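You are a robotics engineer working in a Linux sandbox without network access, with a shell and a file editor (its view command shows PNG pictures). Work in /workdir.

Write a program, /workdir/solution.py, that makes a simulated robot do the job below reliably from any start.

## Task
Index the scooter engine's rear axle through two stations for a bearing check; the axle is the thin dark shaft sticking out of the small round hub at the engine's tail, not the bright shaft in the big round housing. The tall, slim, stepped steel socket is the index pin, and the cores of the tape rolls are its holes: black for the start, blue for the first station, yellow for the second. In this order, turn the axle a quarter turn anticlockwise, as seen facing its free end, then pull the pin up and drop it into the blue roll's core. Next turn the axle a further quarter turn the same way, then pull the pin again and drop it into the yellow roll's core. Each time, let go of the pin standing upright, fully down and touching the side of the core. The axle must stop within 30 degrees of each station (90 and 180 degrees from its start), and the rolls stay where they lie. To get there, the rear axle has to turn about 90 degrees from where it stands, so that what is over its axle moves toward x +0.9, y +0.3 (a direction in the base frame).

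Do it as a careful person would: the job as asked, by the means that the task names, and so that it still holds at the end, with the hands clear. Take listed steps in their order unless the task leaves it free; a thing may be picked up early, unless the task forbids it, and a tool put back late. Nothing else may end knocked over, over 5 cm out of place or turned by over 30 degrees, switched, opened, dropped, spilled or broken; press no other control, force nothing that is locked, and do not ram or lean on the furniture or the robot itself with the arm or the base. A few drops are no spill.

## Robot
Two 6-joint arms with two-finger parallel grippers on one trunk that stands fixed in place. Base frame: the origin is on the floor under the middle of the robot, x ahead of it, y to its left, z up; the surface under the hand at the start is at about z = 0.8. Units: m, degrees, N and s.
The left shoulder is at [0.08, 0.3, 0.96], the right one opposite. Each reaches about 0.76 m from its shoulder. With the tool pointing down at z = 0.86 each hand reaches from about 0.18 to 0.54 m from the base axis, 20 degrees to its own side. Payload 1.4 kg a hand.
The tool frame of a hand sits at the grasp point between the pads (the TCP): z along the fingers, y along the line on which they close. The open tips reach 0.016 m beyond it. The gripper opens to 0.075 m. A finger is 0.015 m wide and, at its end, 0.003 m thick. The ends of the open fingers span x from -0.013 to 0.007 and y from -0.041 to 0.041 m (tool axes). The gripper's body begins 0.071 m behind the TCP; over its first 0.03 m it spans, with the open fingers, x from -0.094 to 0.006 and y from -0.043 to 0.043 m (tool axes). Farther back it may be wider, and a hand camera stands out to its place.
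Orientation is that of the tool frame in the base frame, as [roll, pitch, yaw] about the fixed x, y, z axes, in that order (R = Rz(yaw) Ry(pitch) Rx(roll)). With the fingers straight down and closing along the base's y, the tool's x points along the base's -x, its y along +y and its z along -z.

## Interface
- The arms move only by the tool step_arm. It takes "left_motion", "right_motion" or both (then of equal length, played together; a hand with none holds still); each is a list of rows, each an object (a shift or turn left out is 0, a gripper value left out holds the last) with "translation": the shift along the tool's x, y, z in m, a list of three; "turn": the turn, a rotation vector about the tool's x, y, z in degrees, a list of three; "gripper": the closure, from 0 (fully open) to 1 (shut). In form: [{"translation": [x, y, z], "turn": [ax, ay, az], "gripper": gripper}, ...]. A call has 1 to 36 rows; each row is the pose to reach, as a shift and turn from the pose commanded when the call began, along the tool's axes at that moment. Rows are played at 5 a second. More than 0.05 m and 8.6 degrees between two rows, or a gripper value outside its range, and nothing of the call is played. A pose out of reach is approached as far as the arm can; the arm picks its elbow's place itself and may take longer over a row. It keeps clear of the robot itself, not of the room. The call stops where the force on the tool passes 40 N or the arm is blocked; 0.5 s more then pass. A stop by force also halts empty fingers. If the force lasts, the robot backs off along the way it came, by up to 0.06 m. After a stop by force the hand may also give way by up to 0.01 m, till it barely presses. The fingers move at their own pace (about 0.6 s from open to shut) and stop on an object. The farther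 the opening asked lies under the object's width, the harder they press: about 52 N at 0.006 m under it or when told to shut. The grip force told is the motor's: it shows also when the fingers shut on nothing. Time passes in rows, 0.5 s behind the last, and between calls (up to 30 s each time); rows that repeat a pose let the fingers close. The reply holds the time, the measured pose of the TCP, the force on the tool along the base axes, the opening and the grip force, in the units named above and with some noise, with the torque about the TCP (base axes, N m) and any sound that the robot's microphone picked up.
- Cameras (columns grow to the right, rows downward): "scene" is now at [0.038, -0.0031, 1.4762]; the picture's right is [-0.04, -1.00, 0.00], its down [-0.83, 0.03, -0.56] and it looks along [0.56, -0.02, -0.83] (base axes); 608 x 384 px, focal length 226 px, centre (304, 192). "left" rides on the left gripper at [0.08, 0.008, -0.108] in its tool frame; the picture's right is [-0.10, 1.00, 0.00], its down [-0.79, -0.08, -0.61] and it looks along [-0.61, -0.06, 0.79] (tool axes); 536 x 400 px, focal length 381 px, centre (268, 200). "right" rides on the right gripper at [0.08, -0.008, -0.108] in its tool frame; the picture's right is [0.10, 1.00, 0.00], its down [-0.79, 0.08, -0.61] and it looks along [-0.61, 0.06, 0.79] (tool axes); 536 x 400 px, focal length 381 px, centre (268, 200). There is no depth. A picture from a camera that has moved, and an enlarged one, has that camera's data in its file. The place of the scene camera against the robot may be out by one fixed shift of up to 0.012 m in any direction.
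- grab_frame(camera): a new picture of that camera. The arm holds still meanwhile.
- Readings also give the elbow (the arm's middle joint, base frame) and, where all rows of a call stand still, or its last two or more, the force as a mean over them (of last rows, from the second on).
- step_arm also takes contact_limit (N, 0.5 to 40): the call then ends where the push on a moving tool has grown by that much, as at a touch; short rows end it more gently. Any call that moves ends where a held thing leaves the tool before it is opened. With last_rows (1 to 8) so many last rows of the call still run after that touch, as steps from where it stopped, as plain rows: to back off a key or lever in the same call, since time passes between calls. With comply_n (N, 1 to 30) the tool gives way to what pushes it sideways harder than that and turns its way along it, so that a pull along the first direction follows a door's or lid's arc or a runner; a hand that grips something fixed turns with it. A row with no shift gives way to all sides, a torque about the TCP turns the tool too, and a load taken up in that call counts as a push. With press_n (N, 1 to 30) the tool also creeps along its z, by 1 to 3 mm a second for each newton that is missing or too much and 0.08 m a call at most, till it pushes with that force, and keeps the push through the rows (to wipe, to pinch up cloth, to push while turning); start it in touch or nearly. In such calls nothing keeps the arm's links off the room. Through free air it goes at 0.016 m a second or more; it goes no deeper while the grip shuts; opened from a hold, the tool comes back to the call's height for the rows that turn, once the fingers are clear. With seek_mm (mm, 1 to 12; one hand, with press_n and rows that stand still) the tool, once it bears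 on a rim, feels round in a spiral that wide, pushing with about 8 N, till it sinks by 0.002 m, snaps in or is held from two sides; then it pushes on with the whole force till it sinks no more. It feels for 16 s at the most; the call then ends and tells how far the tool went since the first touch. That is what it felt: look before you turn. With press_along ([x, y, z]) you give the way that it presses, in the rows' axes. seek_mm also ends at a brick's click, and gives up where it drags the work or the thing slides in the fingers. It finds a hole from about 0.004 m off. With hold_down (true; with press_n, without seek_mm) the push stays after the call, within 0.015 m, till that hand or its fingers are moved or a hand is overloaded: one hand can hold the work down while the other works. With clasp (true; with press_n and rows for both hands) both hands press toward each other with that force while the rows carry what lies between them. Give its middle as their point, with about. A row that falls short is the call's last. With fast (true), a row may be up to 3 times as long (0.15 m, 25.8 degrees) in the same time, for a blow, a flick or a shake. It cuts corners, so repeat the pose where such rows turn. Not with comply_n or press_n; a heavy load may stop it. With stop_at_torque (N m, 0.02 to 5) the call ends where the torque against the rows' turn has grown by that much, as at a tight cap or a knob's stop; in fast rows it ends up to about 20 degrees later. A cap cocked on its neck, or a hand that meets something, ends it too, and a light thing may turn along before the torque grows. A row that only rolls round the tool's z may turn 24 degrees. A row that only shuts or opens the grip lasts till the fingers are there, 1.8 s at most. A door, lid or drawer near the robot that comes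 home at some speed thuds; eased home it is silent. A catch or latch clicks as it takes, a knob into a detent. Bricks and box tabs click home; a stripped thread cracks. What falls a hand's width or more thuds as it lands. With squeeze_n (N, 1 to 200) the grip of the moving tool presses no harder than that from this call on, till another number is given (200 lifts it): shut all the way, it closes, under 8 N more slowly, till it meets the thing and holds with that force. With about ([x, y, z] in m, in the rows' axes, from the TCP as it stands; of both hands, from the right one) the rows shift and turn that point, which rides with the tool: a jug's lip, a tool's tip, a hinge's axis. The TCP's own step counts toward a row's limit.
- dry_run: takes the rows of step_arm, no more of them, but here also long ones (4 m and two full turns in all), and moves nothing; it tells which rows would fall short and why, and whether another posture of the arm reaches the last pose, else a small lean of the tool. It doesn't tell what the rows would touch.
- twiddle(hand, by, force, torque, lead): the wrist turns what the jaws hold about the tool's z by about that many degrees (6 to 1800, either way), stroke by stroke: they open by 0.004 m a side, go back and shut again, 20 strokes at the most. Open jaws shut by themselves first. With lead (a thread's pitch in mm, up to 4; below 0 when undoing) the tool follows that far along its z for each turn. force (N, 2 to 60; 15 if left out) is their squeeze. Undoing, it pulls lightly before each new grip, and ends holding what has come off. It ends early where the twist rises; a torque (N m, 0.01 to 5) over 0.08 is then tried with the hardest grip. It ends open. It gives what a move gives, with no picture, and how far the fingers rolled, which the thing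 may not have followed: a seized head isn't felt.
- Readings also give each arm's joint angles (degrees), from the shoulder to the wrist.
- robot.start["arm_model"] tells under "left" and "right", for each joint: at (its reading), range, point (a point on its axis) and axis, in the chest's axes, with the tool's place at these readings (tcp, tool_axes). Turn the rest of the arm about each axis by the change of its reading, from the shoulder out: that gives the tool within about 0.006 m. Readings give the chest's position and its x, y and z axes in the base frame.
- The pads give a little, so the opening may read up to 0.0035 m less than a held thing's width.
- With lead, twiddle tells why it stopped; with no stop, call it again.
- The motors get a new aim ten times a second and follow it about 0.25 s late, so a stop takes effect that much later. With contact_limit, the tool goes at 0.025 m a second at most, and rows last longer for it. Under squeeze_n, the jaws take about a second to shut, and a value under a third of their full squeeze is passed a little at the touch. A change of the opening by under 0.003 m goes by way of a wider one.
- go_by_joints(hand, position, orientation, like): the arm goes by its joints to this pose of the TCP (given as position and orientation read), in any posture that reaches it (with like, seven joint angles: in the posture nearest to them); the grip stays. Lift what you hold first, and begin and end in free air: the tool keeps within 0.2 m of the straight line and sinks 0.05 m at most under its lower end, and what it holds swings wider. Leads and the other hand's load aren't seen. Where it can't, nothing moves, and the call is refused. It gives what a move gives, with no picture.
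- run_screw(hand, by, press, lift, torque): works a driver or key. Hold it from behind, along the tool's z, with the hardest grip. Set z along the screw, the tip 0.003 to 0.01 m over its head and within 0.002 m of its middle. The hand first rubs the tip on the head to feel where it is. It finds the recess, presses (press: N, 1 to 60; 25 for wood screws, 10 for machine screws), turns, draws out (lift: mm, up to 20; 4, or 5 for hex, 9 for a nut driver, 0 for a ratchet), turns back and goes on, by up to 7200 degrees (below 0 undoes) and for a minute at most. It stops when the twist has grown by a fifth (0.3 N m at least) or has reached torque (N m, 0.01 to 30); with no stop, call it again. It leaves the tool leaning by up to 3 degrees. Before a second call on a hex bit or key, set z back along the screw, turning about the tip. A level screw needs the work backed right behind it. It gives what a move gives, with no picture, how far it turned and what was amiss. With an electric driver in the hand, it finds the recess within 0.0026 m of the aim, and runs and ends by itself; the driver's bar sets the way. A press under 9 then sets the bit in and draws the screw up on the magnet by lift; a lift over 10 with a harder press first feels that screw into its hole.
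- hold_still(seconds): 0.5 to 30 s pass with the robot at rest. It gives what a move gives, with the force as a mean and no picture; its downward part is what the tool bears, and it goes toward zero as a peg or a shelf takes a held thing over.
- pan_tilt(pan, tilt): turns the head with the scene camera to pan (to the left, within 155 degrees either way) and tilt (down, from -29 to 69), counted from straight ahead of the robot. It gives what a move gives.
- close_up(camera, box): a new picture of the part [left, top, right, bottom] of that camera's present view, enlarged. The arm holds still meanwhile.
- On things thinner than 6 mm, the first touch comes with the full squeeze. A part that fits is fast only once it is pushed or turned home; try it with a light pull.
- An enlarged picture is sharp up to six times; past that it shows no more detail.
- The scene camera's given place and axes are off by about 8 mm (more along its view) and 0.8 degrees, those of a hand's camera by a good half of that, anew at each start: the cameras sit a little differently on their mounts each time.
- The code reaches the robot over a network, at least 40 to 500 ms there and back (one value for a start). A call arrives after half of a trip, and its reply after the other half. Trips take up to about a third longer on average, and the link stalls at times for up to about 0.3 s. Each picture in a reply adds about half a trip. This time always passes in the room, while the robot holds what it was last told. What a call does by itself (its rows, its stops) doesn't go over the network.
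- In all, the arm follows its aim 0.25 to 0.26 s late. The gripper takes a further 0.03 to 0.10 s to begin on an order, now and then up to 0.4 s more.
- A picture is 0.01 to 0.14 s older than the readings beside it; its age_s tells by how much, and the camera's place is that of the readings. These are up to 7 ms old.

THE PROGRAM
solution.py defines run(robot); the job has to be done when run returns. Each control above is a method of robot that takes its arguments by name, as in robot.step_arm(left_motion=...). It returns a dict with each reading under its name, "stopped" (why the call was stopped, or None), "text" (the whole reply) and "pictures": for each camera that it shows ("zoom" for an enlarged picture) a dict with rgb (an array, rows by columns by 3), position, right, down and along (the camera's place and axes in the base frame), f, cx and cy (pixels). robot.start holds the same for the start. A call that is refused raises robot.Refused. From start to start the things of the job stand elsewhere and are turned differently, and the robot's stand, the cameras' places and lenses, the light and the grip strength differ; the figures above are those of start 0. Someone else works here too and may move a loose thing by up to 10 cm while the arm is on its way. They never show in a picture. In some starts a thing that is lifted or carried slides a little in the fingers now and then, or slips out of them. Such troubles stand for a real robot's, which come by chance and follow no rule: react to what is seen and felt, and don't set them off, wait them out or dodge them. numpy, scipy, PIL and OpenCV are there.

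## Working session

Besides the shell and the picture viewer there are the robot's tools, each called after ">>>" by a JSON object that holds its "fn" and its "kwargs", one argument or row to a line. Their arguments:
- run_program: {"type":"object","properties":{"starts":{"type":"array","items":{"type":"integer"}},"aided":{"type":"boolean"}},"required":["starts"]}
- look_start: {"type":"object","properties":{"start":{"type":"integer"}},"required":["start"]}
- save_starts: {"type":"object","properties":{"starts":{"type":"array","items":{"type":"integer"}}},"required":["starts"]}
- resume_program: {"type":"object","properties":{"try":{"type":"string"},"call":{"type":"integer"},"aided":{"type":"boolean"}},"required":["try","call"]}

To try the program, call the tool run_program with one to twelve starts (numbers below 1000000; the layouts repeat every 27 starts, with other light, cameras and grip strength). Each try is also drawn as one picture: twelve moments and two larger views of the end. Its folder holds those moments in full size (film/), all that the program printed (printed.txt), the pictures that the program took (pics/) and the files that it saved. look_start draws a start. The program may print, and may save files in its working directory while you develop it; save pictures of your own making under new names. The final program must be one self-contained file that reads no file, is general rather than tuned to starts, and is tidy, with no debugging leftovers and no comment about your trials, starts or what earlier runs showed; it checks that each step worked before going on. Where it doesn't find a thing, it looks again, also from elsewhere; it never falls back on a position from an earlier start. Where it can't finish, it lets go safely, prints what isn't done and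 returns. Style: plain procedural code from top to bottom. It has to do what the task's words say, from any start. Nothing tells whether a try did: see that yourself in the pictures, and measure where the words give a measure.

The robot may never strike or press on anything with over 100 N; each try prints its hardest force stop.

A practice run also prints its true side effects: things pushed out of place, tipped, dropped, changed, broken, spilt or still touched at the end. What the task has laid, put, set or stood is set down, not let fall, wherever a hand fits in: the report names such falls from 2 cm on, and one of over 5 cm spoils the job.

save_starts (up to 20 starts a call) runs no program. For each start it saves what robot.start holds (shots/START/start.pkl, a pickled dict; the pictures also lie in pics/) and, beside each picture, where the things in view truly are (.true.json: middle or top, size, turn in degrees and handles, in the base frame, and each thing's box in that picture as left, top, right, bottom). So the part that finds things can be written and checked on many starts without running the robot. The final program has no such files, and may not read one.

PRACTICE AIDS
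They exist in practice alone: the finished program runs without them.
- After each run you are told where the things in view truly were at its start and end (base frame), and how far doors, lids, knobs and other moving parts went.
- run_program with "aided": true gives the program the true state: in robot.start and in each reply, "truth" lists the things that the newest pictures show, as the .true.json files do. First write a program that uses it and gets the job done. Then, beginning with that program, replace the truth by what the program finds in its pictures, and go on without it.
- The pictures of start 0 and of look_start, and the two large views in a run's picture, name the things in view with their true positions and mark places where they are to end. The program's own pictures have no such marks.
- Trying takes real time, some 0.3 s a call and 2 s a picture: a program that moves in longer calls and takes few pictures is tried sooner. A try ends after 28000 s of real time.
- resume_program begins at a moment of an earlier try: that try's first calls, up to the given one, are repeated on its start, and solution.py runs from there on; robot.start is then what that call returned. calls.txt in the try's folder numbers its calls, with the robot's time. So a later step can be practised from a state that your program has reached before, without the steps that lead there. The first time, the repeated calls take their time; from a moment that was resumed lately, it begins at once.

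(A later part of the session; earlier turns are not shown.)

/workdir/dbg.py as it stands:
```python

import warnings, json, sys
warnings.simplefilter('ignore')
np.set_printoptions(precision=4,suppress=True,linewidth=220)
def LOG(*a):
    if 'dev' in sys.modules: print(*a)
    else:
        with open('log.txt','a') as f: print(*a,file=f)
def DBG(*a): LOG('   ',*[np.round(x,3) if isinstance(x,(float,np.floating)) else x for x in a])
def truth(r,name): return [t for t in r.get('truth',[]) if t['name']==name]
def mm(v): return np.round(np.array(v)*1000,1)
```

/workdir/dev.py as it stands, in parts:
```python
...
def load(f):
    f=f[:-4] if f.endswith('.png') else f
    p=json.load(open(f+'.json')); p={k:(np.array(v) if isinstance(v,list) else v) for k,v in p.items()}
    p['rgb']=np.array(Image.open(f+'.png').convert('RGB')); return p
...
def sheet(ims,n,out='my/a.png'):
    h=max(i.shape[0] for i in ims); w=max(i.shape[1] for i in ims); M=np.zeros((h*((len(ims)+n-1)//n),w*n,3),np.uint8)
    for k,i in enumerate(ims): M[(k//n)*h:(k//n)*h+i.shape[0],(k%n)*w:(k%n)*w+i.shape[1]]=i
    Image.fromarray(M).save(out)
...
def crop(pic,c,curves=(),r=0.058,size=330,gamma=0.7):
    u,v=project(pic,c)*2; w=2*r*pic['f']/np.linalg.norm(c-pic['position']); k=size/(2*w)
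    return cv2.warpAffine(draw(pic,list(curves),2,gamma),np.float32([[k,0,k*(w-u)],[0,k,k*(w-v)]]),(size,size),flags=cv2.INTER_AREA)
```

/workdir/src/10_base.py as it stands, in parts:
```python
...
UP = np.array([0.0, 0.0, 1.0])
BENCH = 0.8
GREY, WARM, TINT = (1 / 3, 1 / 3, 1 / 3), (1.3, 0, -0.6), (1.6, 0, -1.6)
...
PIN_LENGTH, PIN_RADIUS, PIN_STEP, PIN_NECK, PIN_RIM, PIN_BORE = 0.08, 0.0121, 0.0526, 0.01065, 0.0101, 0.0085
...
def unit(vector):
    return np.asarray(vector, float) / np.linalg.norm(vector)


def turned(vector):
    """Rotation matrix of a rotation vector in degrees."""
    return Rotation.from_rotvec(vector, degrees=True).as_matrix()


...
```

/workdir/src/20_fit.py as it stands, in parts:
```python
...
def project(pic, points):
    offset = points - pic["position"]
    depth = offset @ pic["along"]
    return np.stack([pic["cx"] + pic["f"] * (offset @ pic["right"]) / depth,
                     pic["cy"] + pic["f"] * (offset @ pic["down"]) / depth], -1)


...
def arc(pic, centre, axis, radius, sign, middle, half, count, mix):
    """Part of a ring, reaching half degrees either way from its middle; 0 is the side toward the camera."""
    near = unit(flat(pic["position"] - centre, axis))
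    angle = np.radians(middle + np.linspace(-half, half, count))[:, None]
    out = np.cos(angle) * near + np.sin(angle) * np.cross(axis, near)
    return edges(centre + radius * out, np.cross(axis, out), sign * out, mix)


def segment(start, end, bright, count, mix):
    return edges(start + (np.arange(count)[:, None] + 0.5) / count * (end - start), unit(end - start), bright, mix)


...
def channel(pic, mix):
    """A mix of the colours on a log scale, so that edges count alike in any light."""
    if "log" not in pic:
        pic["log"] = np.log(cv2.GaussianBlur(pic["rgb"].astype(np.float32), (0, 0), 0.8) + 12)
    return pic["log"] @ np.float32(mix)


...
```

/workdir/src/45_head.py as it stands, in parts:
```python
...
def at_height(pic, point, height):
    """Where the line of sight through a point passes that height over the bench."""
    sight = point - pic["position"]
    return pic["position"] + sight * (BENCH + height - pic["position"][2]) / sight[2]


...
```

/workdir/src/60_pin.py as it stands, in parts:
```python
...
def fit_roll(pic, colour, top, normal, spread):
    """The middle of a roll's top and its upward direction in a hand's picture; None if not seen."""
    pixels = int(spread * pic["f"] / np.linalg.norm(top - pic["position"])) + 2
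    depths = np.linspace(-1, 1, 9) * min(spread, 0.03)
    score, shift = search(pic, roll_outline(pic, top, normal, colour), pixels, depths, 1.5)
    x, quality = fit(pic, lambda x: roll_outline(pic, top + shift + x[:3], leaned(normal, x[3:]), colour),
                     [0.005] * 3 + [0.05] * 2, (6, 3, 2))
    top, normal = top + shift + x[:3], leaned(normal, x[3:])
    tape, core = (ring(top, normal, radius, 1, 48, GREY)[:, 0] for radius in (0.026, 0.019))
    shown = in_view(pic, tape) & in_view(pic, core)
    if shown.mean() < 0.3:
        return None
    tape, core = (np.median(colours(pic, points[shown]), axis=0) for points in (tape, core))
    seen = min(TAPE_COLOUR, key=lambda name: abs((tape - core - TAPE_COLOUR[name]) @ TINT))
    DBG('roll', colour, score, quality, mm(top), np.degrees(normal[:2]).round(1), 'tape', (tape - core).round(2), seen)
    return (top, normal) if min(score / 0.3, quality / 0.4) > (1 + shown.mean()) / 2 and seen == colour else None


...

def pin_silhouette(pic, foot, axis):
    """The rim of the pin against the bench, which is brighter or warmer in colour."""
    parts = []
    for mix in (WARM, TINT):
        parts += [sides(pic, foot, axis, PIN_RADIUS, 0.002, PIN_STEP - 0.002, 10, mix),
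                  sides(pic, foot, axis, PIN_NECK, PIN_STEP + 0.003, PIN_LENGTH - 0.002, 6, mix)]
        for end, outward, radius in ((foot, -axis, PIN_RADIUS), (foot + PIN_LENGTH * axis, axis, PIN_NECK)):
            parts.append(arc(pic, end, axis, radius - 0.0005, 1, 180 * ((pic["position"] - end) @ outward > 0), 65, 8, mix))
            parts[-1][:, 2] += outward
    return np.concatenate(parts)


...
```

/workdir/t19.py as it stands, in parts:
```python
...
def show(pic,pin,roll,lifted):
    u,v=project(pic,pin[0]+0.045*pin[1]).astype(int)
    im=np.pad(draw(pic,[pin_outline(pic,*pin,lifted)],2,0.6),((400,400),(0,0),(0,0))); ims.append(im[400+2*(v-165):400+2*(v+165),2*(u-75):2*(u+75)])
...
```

View /workdir/my/a.png

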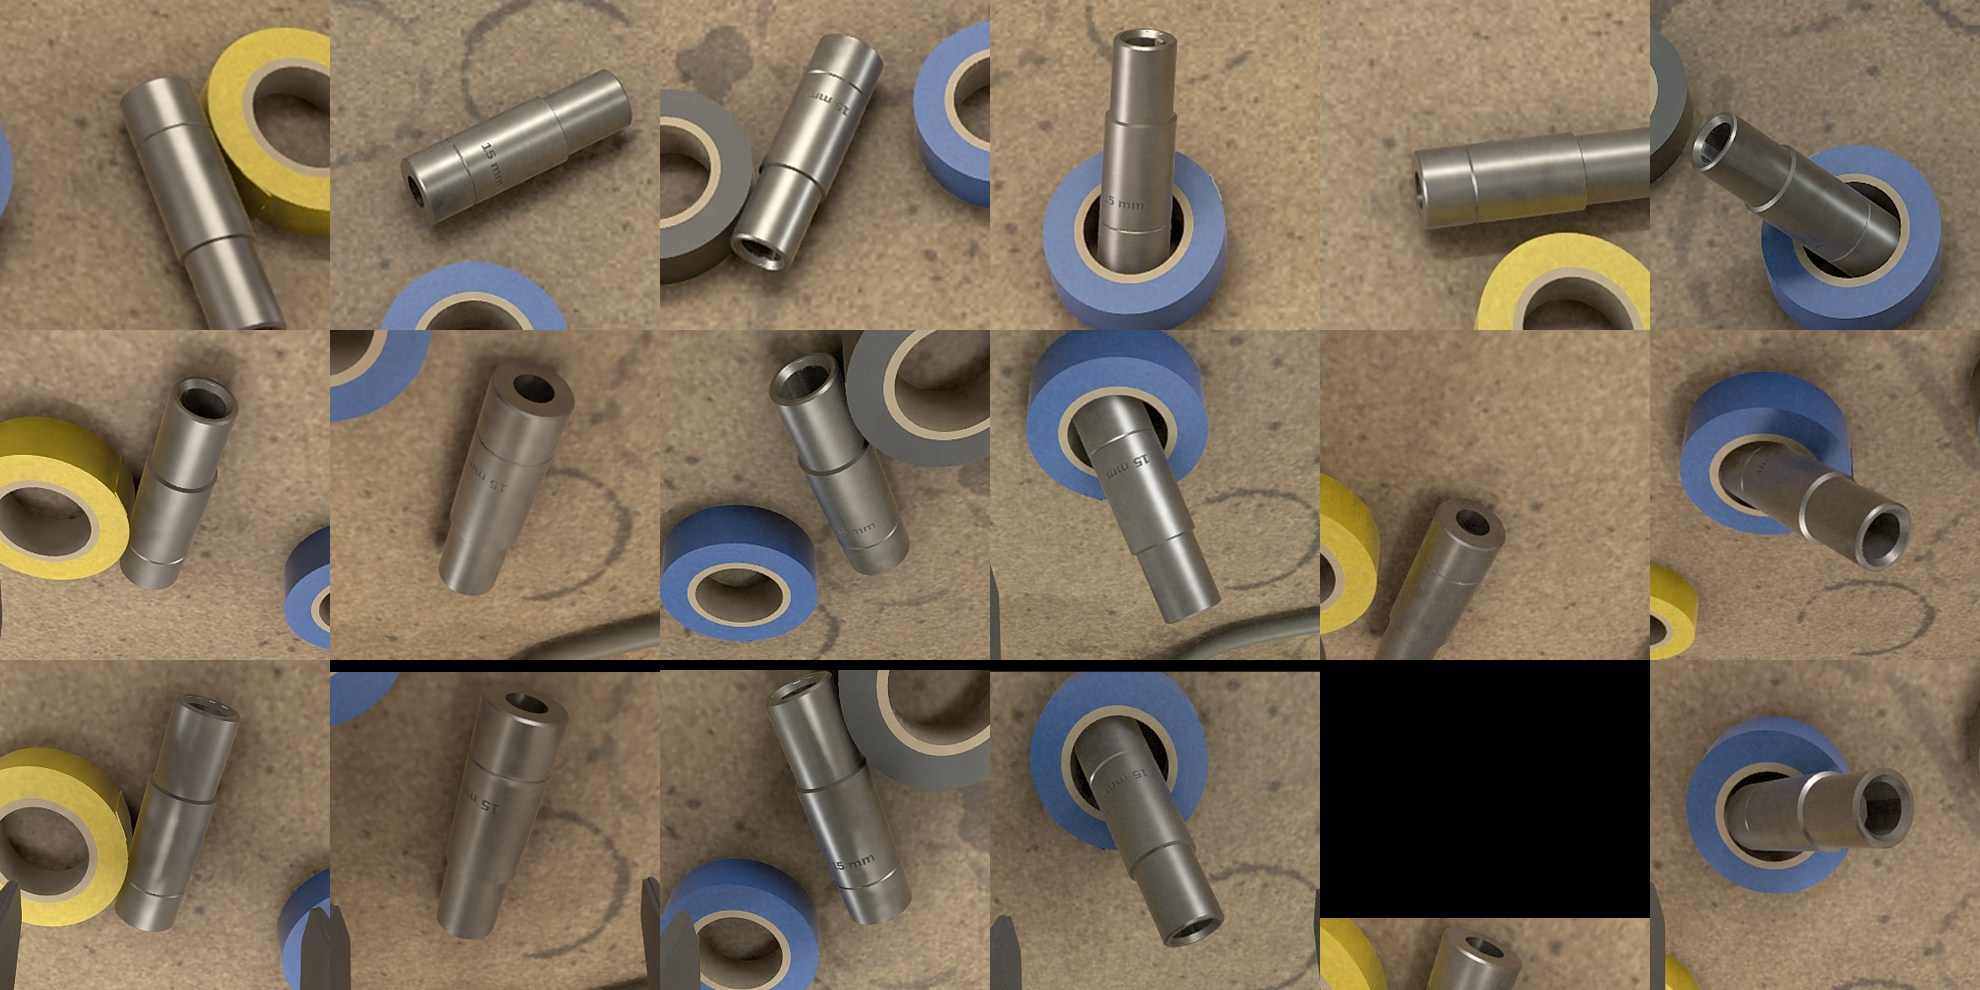

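```bash
cd /workdir && python - <<'EOF'
s=open('src/60_pin.py').read()
open('src/60_pin.py','w').write(s[:s.index('def pin_silhouette')].rstrip()+'\n')
EOF
cat > src/70_fallen.py <<'EOF'


# ---------------------------------------------------------------------------------- seeing a fallen pin
# Its edges are bright or dark as the light falls, so only their directions count.

def line_directions(pic, blur):
    """The direction of the lines in a picture as complex numbers of twice that angle, near 1 in size on clear lines."""
    down, right = np.gradient(np.stack([channel(pic, weights) for weights in np.eye(3)], -1), axis=(0, 1))
    real, imaginary, energy = (cv2.GaussianBlur(each.sum(-1), (0, 0), blur)
                               for each in (down ** 2 - right ** 2, -2 * right * down, down ** 2 + right ** 2))
    return np.pad(((real + 1j * imaginary) / (energy + EPS * np.median(energy)))[1:-1, 1:-1], 1)


def pin_lines():
    """Points and directions on a pin along z that is seen from x, and which end must face the camera for them to show."""
    origin, x, y = np.zeros(3), *np.eye(3)[:2]
    seen_from = {"position": x}
    parts = [(segment(radius * out + low * UP, radius * out + high * UP, out, count, GREY), 0) for out in (y, -y)
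             for radius, low, high, count in ((PIN_RADIUS, 0, PIN_STEP, 9), (PIN_NECK, PIN_STEP, PIN_LENGTH, 6))]
    for height, radius, middle, end in ((0, PIN_RADIUS, 0, 0), (0.016, PIN_RADIUS, 0, 0), (0.053, 0.0117, 0, 0), (PIN_LENGTH, PIN_RIM, 0, 0),
                                        (0, PIN_RADIUS, 180, -1), (0, 0.006, 0, -1), (0, 0.006, 180, -1),
                                        (PIN_LENGTH, PIN_RIM, 180, 1), (PIN_LENGTH, PIN_BORE, 0, 1), (PIN_LENGTH, PIN_BORE, 180, 1)):
        parts.append((arc(seen_from, height * UP, UP, radius, 1, middle, 60, 4 if end else 9, GREY), end))
    lines = np.concatenate([part for part, _ in parts])
    return lines[:, 0] - PIN_LENGTH / 2 * UP, lines[:, 1], np.concatenate([[end] * len(part) for part, end in parts])


def pin_scores(pic, field, middles, axes):
    """How well the pin shows in each of many poses."""
    points, directions, ends = pin_lines()
    sight = pic["position"] - middles
    side = np.cross(axes, sight)
    side /= np.linalg.norm(side, axis=1, keepdims=True)
    frames = np.stack([np.cross(side, axes), side, axes], 1)
    at, ahead = (project(pic, middles[:, None] + each @ frames) for each in (points, points + 1e-4 * directions))
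    along = (ahead - at) @ [1, 1j]
    shown = (ends == 0) | (ends * (sight * axes).sum(1, keepdims=True) > PIN_LENGTH / 2)
    u, v = np.clip(at, 0, np.array(field.shape[::-1]) - 1).astype(int).transpose(2, 0, 1)
    return ((field[v, u] * along.conj() / along).real * shown).sum(1) / shown.sum(1)


def on_bench(pic, middles, axes):
    """Poses moved along the line of sight till they touch the bench."""
    height = PIN_LENGTH / 2 * np.abs(axes[:, 2:]) + PIN_RADIUS * np.sqrt(1 - axes[:, 2:] ** 2)
    sight = middles - pic["position"]
    return pic["position"] + sight * (BENCH + height - pic["position"][2]) / sight[:, 2:]


def fit_fallen(pic, middles, axes, rests):
    """The best pose of the pin (score, middle, axis) that a crowd of guesses leads to."""
    chance = np.random.default_rng(0)
    pixels = pic["f"] / np.linalg.norm(middles[0] - pic["position"])
    for size in np.geomspace(SIZE0, 0.0004, 10):
        field = line_directions(pic, max(size * pixels, 0.7))
        if rests:
            middles = on_bench(pic, middles, axes)
        scores = np.concatenate([pin_scores(pic, field, middles[k:k + 2000], axes[k:k + 2000]) for k in range(0, len(axes), 2000)])
        best = np.argsort(-scores)[:max(len(axes) // 40, 40)]
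        found = scores[best[0]], middles[best[0]], axes[best[0]]
        sight = unit(found[1] - pic["position"])
        middles = np.repeat(middles[best], 20 if len(best) > 40 else 40, 0)
        middles += size * (chance.normal(size=middles.shape) * 0.6 + 2 * chance.normal(size=(len(middles), 1)) * sight)
        axes = np.repeat(axes[best], len(middles) // len(best), 0) + 25 * size * chance.normal(size=middles.shape)
        axes /= np.linalg.norm(axes, axis=1, keepdims=True)
    return found
EPS,SIZE0=2,0.002
EOF
cat > t34.py <<'EOF'
from t25 import *
import ast
def ang(a): return f'el{np.degrees(np.arcsin(a[2])):.0f} az{np.degrees(np.arctan2(a[1],a[0])):.0f}'
def guesses(c,spread,n,rng):
    axes=rng.normal(size=(n,3))*[1,1,1]; axes[:,2]=np.abs(axes[:,2])*rng.choice([0,1],n); axes/=np.linalg.norm(axes,axis=1,keepdims=True)
    return c+rng.uniform(-spread,spread,(n,3))*[1,1,0],axes
def lines(pic,m,a):
    side=unit(np.cross(a,pic['position']-m)); P,D,E=pin_lines(); return (m+P@np.array([np.cross(side,a),side,a]))[(E==0)|(E*((pic['position']-m)@a)>0.04)]
if __name__=='__main__':
  ims=[[],[],[]]; rng=np.random.default_rng(1)
  for s in (112,113,114,115,116,117):
    L=open(f'runs/024_start{s}/log.txt').read().split('\n'); T=ast.literal_eval([l for l in L if l.startswith('TRUE')][0][5:]); c=np.array(T['centre'])
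    fs=sorted(glob.glob(f'runs/024_start{s}/pics/*.png'))[-5:]
    pic=load(fs[0]); t=time.time(); sc,m,a=fit_fallen(pic,*guesses(c,0.045,100000,rng),True); t=time.time()-t
    ims[0].append(crop(pic,m,[lines(pic,m,a)])); o=f'{s} {T["tilt"]} {t:.1f}s {sc:.2f} {ang(a)} {mm(m-c)}'
    for j,k in ((1,2),(2,4)):
        pic=load(fs[k]); n=40000; A=a+0.1*rng.normal(size=(n,3)); A/=np.linalg.norm(A,axis=1,keepdims=True)
        s2,m2,a2=fit_fallen(pic,m+0.013*rng.normal(size=(n,3)),A,False); o+=f' | {s2:.2f} {ang(a2)} {mm(m2-c)}'; ims[j].append(crop(pic,m2,[lines(pic,m2,a2)]))
    print(o)
  sheet(sum(ims,[]),6)
EOF
python t34.py
```

```text
112 90 3.5s 0.64 el58 az143 [  8.1 -31.6  28.3] | 0.63 el43 az176 [ 36.6 -42.   -9.2] | 0.62 el61 az-173 [ 14.4 -29.8  18.7]
113 90 3.3s 0.58 el-0 az-62 [ 8.2 -8.3  0.2] | 0.58 el-0 az-61 [-5.8  5.4  8.4] | 0.58 el-1 az-61 [-5.8  4.3 14.1]
114 90 3.9s 0.67 el-2 az160 [4.5 6.1 1.4] | 0.63 el-6 az163 [ 14.2  -0.5 -20.8] | 0.65 el-6 az163 [ 2.9  6.2 -8.1]
115 42 3.2s 0.70 el65 az-165 [-31.    5.1   3.4] | 0.65 el50 az130 [-34.4   9.1   3.4] | 0.71 el73 az109 [-28.7   3.1  -3.4]
116 90 3.8s 0.60 el68 az155 [-59.2 -15.5  29.6] | 0.61 el38 az110 [-49.9 -39.2  24.6] | 0.34 el61 az103 [-26.8 -34.   52.6]
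117 41 3.9s 0.72 el67 az-172 [-26.7 -19.9   3.5] | 0.59 el46 az140 [-17.1   0.8   1.8] | 0.75 el65 az109 [-17.7 -11.6   5.3]
```

```bash
cd /workdir && python - <<'EOF'
s=open('src/70_fallen.py').read()
a=s.index('def pin_lines'); b=s.index('def on_bench')
s=s[:a]+'''def pin_lines():
    """Short lines on a pin along z that is seen from x: their middles, their spans, and which end must face the camera."""
    lines = []
    for angle, weight in ((-90, 1), (-50, WI), (-17, WI), (17, WI), (50, WI), (90, 1)):
        out = turned(angle * UP)[:, 0]
        lines += [[*(height * UP + (PIN_RADIUS if height < PIN_STEP else PIN_NECK) * out), *(0.006 * weight * UP), 0]
                  for height in (0.004, 0.011, 0.021, 0.028, 0.035, 0.042, 0.049, 0.058, 0.064, 0.07, 0.076)]
    for height, radius, middle, end in ((0, PIN_RADIUS, 0, 0), (0.016, PIN_RADIUS, 0, 0), (0.053, 0.0117, 0, 0), (PIN_LENGTH, PIN_RIM, 0, 0),
                                        (0, PIN_RADIUS, 180, -1), (0, 0.006, 0, -1), (0, 0.006, 180, -1),
                                        (PIN_LENGTH, PIN_RIM, 180, 1), (PIN_LENGTH, PIN_BORE, 0, 1), (PIN_LENGTH, PIN_BORE, 180, 1)):
        for axes in turned((middle + np.linspace(-60, 60, 7))[:, None] * UP):
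            lines.append([*(height * UP + radius * axes[:, 0]), *((WE if end else WR) * radius * axes[:, 1]), end])
    lines = np.array(lines)
    return lines[:, :3] - PIN_LENGTH / 2 * UP, lines[:, 3:6], lines[:, 6]


def pin_scores(pic, field, middles, axes):
    """How well the pin shows in each of many poses."""
    points, spans, ends = pin_lines()
    sight = pic["position"] - middles
    side = np.cross(axes, sight)
    side /= np.linalg.norm(side, axis=1, keepdims=True)
    frames = np.stack([np.cross(side, axes), side, axes], 1)
    at, ahead = (project(pic, middles[:, None] + each @ frames) for each in (points, points + 0.01 * spans))
    along = (ahead - at) @ [1, 1j]
    length = np.abs(along) * np.linalg.norm(sight, axis=1, keepdims=True) / (0.01 * pic["f"])
    length *= (ends == 0) | (ends * (sight * axes).sum(1, keepdims=True) > PIN_LENGTH / 2)
    u, v = np.clip(at, 0, np.array(field.shape[::-1]) - 1).astype(int).transpose(2, 0, 1)
    return ((field[v, u] * along.conj() / along).real * length).sum(1) / (length.sum(1) + L0)


'''+s[b:]
s=s.replace('EPS,SIZE0=2,0.002','EPS,SIZE0,WI,WR,WE,L0=2,0.002,0.5,0.6,0.2,0.1')
open('src/70_fallen.py','w').write(s)
EOF
python t34.py
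```

```text
112 90 5.0s 0.53 el1 az-171 [-15.7  -8.1   0.9] | 0.50 el-1 az-175 [ 6.   4.9 -8.5] | 0.51 el2 az-175 [ 0.5  3.3 -6.2]
113 90 5.2s 0.46 el-2 az-61 [ 7.4 -8.1  1.4] | 0.38 el0 az-61 [-5.7  5.2  7.9] | 0.42 el-1 az-61 [-6.   4.5 14.1]
114 90 6.2s 0.56 el-3 az160 [4.8 6.4 1.9] | 0.49 el-3 az162 [ 13.3   0.6 -19. ] | 0.49 el-5 az162 [ 2.4  5.9 -7. ]
115 42 5.2s 0.53 el52 az-7 [5.5 5.9 0.9] | 0.48 el54 az-3 [ 4.4 -6.3  0.6] | 0.52 el50 az-6 [-0.1 -3.3  0.9]
116 90 4.8s 0.49 el-3 az-82 [ -4.1 -16.4   1.8] | 0.36 el7 az-85 [ -1.1 -41.8  17.2] | 0.28 el7 az-85 [ 12.  -57.9  32.9]
117 41 4.5s 0.52 el53 az81 [-10.7   5.6   1.2] | 0.47 el49 az85 [-8.7  4.1  9.2] | 0.57 el67 az115 [-19.4  -4.   15.7]
```

View /workdir/my/a.png

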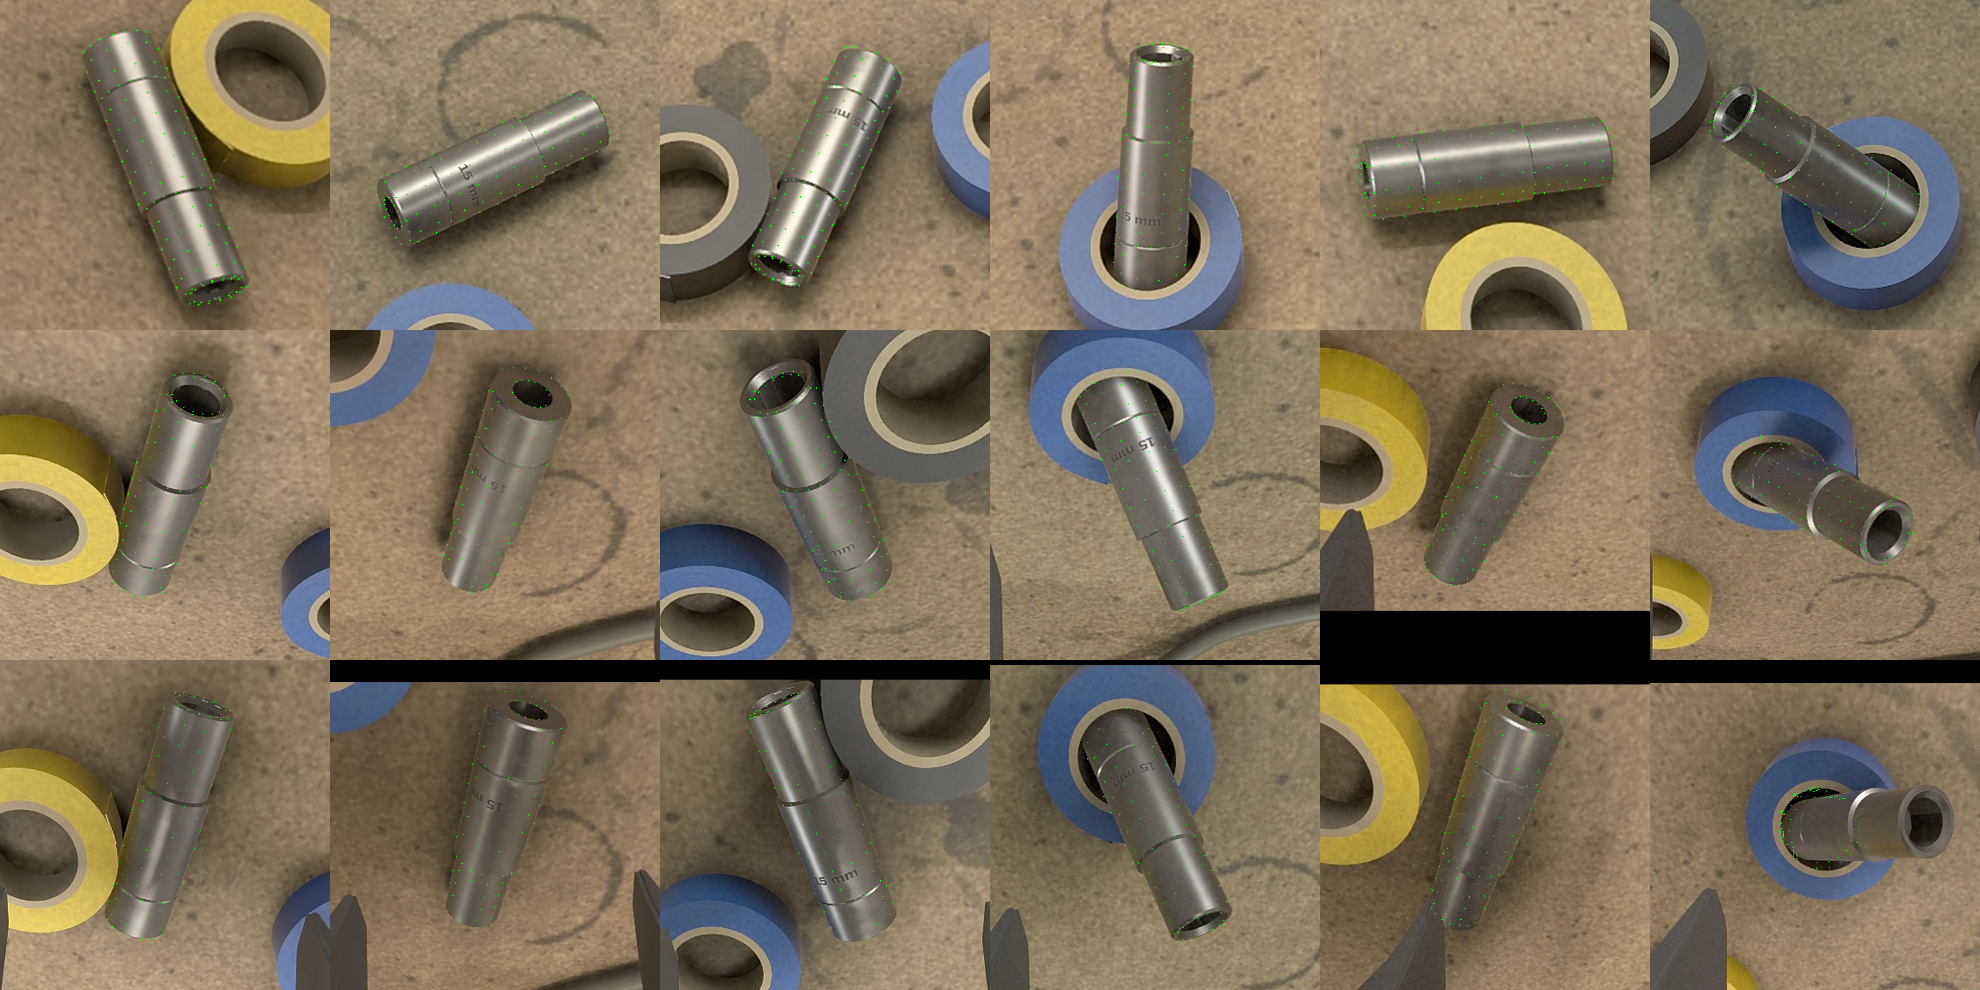

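```bash
cd /workdir && cat > t35.py <<'EOF'
from t34 import *
rng=np.random.default_rng(1); ims=[]
for s in (101,103,105,106,108,111):
    fs=[f for f in sorted(glob.glob(f'runs/023_start{s}/pics/*_zoom.png')) if json.load(open(f[:-4]+'.json'))['position'][2]>1.3]
    o=f'{s}'
    for f in fs[1:]:
        pic=load(f); ray=pic['along']+((304-pic['cx'])*pic['right']+(192-pic['cy'])*pic['down'])/pic['f']; c=at_height(pic,pic['position']+ray,0.019)
        if c[0]>0.6: continue
        sc,m,a=fit_fallen(pic,*guesses(c,0.045,100000,rng),True); o+=f' | {sc:.2f} {ang(a)}'; ims.append(crop(pic,m,[lines(pic,m,a)],size=240))
    print(o)
sheet(ims,8,'my/b.png')
EOF
python t35.py
```

```text
101 | 0.59 el55 az-146 | 0.52 el67 az-159 | 0.62 el64 az-156 | 0.52 el60 az178
103 | 0.60 el59 az-164 | 0.49 el67 az157 | 0.63 el65 az155 | 0.51 el60 az158
105 | 0.59 el58 az-150 | 0.53 el64 az-168 | 0.59 el61 az-166 | 0.52 el64 az174
106 | 0.58 el55 az-161 | 0.52 el63 az-157 | 0.62 el61 az-156 | 0.51 el65 az165
108 | 0.59 el57 az-174 | 0.52 el66 az170 | 0.63 el64 az172 | 0.53 el61 az155
111 | 0.58 el57 az-173 | 0.51 el64 az161 | 0.62 el62 az163 | 0.52 el62 az149
```

```bash
cd /workdir && python - <<'EOF'
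s=open('src/70_fallen.py').read()
s=s.replace('''    return np.pad(((real + 1j * imaginary) / (energy + EPS * np.median(energy)))[1:-1, 1:-1], 1)''','''    around = cv2.GaussianBlur(energy, (0, 0), BIG * (blur + 1))
    return np.pad(((real + 1j * imaginary) / (energy + KB * around + EPS * np.median(energy)))[1:-1, 1:-1], 1)''')
s=s.replace('def pin_lines():','def pin_lines0():')
s+='''KB,BIG=1,2
_L={}
def pin_lines():
    if (WI,WR,WE) not in _L: _L[WI,WR,WE]=pin_lines0()
    return _L[WI,WR,WE]
'''
open('src/70_fallen.py','w').write(s)
EOF
cat > t36.py <<'EOF'
from t34 import *
import dev
rng=np.random.default_rng(1); C=[]
def unitr(A): return A/np.linalg.norm(A,axis=1,keepdims=True)
for s,el,az in ((112,0,-171),(113,0,-61),(114,0,160),(115,50,-7),(116,0,-82),(117,50,81)):
    L=open(f'runs/024_start{s}/log.txt').read().split('\n'); T=ast.literal_eval([l for l in L if l.startswith('TRUE')][0][5:])
    C.append((load(sorted(glob.glob(f'runs/024_start{s}/pics/*.png'))[-5]),np.array(T['centre']),turned(az*UP)@turned([0,-el,0])[:,0]))
for s in (101,103,108):
    fs=[f for f in sorted(glob.glob(f'runs/023_start{s}/pics/*_zoom.png')) if json.load(open(f[:-4]+'.json'))['position'][2]>1.3]; k=0
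    for f in fs[1:]:
        pic=load(f); ray=pic['along']+((304-pic['cx'])*pic['right']+(192-pic['cy'])*pic['down'])/pic['f']; c=at_height(pic,pic['position']+ray,0.019)
        if c[0]>0.6: continue
        C.append((pic,c+0.021*UP,UP if k%2==0 else None)); k+=1
def ev(args):
    dev.__dict__.update(args); T=[];F=[];E=[]
    for pic,c,a in C:
        if a is not None:
            sc,m,b=fit_fallen(pic,c+0.012*rng.normal(size=(6000,3)),unitr(a+0.04*rng.normal(size=(6000,3))),True); T.append(sc if b@a>0.97 else -sc)
        M,A=guesses(c,0.045,25000,rng)
        if a is not None: keep=A@a<0.85; M,A=M[keep],A[keep]
        sc,m,b=fit_fallen(pic,M,A,True); F.append(sc if a is None or b@a<0.97 else 0)
    return f'{args} T {np.round(T,2)}\n    F {np.round(F,2)}'
if __name__=='__main__':
    from multiprocessing import Pool
    base=dict(EPS=2,KB=1,BIG=2,L0=0.3,WI=0.5,WR=0.6,WE=0.2)
    for r in Pool(2).imap(ev,[dict(base,**d) for d in eval(sys.argv[1])]): print(r)
EOF
OMP_NUM_THREADS=1 python t36.py "[{},{'EPS':8},{'L0':1},{'KB':3},{'WR':0.35},{'WI':1}]"
```

```text
{'EPS': 2, 'KB': 1, 'BIG': 2, 'L0': 0.3, 'WI': 0.5, 'WR': 0.6, 'WE': 0.2} T [0.24 0.22 0.23 0.24 0.25 0.23 0.2  0.2  0.18 0.19 0.18 0.19]
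    F [0.14 0.15 0.15 0.18 0.15 0.18 0.22 0.19 0.21 0.22 0.2  0.18 0.22 0.2  0.22 0.2  0.21 0.21]
{'EPS': 8, 'KB': 1, 'BIG': 2, 'L0': 0.3, 'WI': 0.5, 'WR': 0.6, 'WE': 0.2} T [0.2  0.17 0.2  0.21 0.2  0.2  0.18 0.18 0.16 0.17 0.16 0.17]
    F [0.22 0.12 0.13 0.18 0.12 0.17 0.21 0.17 0.21 0.2  0.2  0.18 0.21 0.19 0.21 0.2  0.19 0.21]
{'EPS': 2, 'KB': 1, 'BIG': 2, 'L0': 1, 'WI': 0.5, 'WR': 0.6, 'WE': 0.2} T [0.13 0.11 0.12 0.13 0.13 0.12 0.1  0.1  0.09 0.1  0.09 0.09]
    F [0.1  0.08 0.08 0.08 0.08 0.08 0.1  0.09 0.06 0.09 0.09 0.08 0.1  0.09 0.1  0.09 0.09 0.09]
{'EPS': 2, 'KB': 3, 'BIG': 2, 'L0': 0.3, 'WI': 0.5, 'WR': 0.6, 'WE': 0.2} T [0.14 0.13 0.13 0.14 0.15 0.13 0.12 0.12 0.11 0.11 0.11 0.11]
    F [0.15 0.09 0.08 0.12 0.09 0.11 0.14 0.11 0.07 0.13 0.12 0.11 0.13 0.13 0.14 0.12 0.12 0.14]
{'EPS': 2, 'KB': 1, 'BIG': 2, 'L0': 0.3, 'WI': 0.5, 'WR': 0.35, 'WE': 0.2} T [0.22 0.21 0.22 0.23 0.23 0.2  0.16 0.17 0.15 0.16 0.15 0.16]
    F [0.15 0.15 0.16 0.17 0.15 0.14 0.16 0.14 0.15 0.14 0.15 0.13 0.16 0.14 0.16 0.13 0.15 0.15]
{'EPS': 2, 'KB': 1, 'BIG': 2, 'L0': 0.3, 'WI': 1, 'WR': 0.6, 'WE': 0.2} T [0.26 0.23 0.24 0.24 0.25 0.22 0.17 0.18 0.16 0.18 0.16 0.17]
    F [0.22 0.17 0.18 0.18 0.17 0.17 0.2  0.19 0.21 0.21 0.2  0.18 0.23 0.2  0.21 0.2  0.21 0.21]
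```

```bash
cd /workdir && python - <<'EOF'
s=open('src/70_fallen.py').read()
s=s.replace('''    return ((field[v, u] * along.conj() / along).real * length).sum(1) / (length.sum(1) + L0)''','''    evidence = (field[v, u] * along.conj() / along).real * length
    lengthwise = spans[:, 2] > 0
    return np.minimum(*(evidence[:, part].sum(1) / (length[:, part].sum(1) + l0) for part, l0 in ((lengthwise, L0), (~lengthwise, L1)))) * MN + (1 - MN) * evidence.sum(1) / (length.sum(1) + L0 + L1)''')
s+='L1,MN=0.05,1\n'
open('src/70_fallen.py','w').write(s)
EOF
sed -i 's/base=dict(EPS=2,KB=1,BIG=2,L0=0.3,WI=0.5,WR=0.6,WE=0.2)/base=dict(EPS=2,KB=1,BIG=2,L0=0.08,WI=0.5,WR=0.6,WE=0.2,L1=0.1,MN=1)/' t36.py; OMP_NUM_THREADS=1 python t36.py "[{},{'MN':0.6},{'KB':0},{'WI':0.2,'L0':0.06},{'WI':0.2,'L0':0.06,'MN':0.6},{'WI':0.2,'L0':0.06,'KB':0,'EPS':8}]"
```

```text
{'EPS': 2, 'KB': 1, 'BIG': 2, 'L0': 0.08, 'WI': 0.5, 'WR': 0.6, 'WE': 0.2, 'L1': 0.1, 'MN': 1} T [0.28 0.2  0.26 0.27 0.23 0.27 0.17 0.15 0.14 0.15 0.14 0.16]
    F [0.11 0.09 0.12 0.16 0.1  0.17 0.11 0.11 0.11 0.09 0.1  0.12 0.11 0.12 0.1  0.11 0.11 0.11]
{'EPS': 2, 'KB': 1, 'BIG': 2, 'L0': 0.08, 'WI': 0.5, 'WR': 0.6, 'WE': 0.2, 'L1': 0.1, 'MN': 0.6} T [0.28 0.22 0.26 0.28 0.25 0.27 0.18 0.18 0.15 0.17 0.17 0.17]
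    F [0.13 0.12 0.12 0.17 0.13 0.17 0.13 0.12 0.12 0.11 0.1  0.12 0.12 0.11 0.11 0.12 0.12 0.13]
{'EPS': 2, 'KB': 0, 'BIG': 2, 'L0': 0.08, 'WI': 0.5, 'WR': 0.6, 'WE': 0.2, 'L1': 0.1, 'MN': 1} T [0.46 0.32 0.43 0.45 0.38 0.43 0.26 0.25 0.23 0.25 0.25 0.26]
    F [0.19 0.15 0.23 0.28 0.13 0.26 0.19 0.16 0.22 0.15 0.19 0.2  0.21 0.17 0.2  0.18 0.21 0.19]
{'EPS': 2, 'KB': 1, 'BIG': 2, 'L0': 0.06, 'WI': 0.2, 'WR': 0.6, 'WE': 0.2, 'L1': 0.1, 'MN': 1} T [0.29 0.19 0.26 0.27 0.24 0.29 0.22 0.22 0.17 0.21 0.19 0.2 ]
    F [0.15 0.09 0.11 0.16 0.1  0.17 0.15 0.14 0.15 0.12 0.12 0.14 0.14 0.14 0.12 0.12 0.16 0.14]
{'EPS': 2, 'KB': 1, 'BIG': 2, 'L0': 0.06, 'WI': 0.2, 'WR': 0.6, 'WE': 0.2, 'L1': 0.1, 'MN': 0.6} T [0.29 0.22 0.27 0.28 0.26 0.29 0.22 0.23 0.19 0.22 0.21 0.21]
    F [0.16 0.12 0.13 0.17 0.13 0.18 0.15 0.15 0.15 0.12 0.12 0.14 0.15 0.14 0.13 0.15 0.15 0.16]
{'EPS': 8, 'KB': 0, 'BIG': 2, 'L0': 0.06, 'WI': 0.2, 'WR': 0.6, 'WE': 0.2, 'L1': 0.1, 'MN': 1} T [0.36 0.24 0.37 0.37 0.29 0.39 0.28 0.29 0.27 0.28 0.27 0.29]
    F [0.16 0.14 0.19 0.24 0.13 0.26 0.21 0.17 0.23 0.13 0.18 0.17 0.2  0.16 0.17 0.15 0.22 0.17]
```

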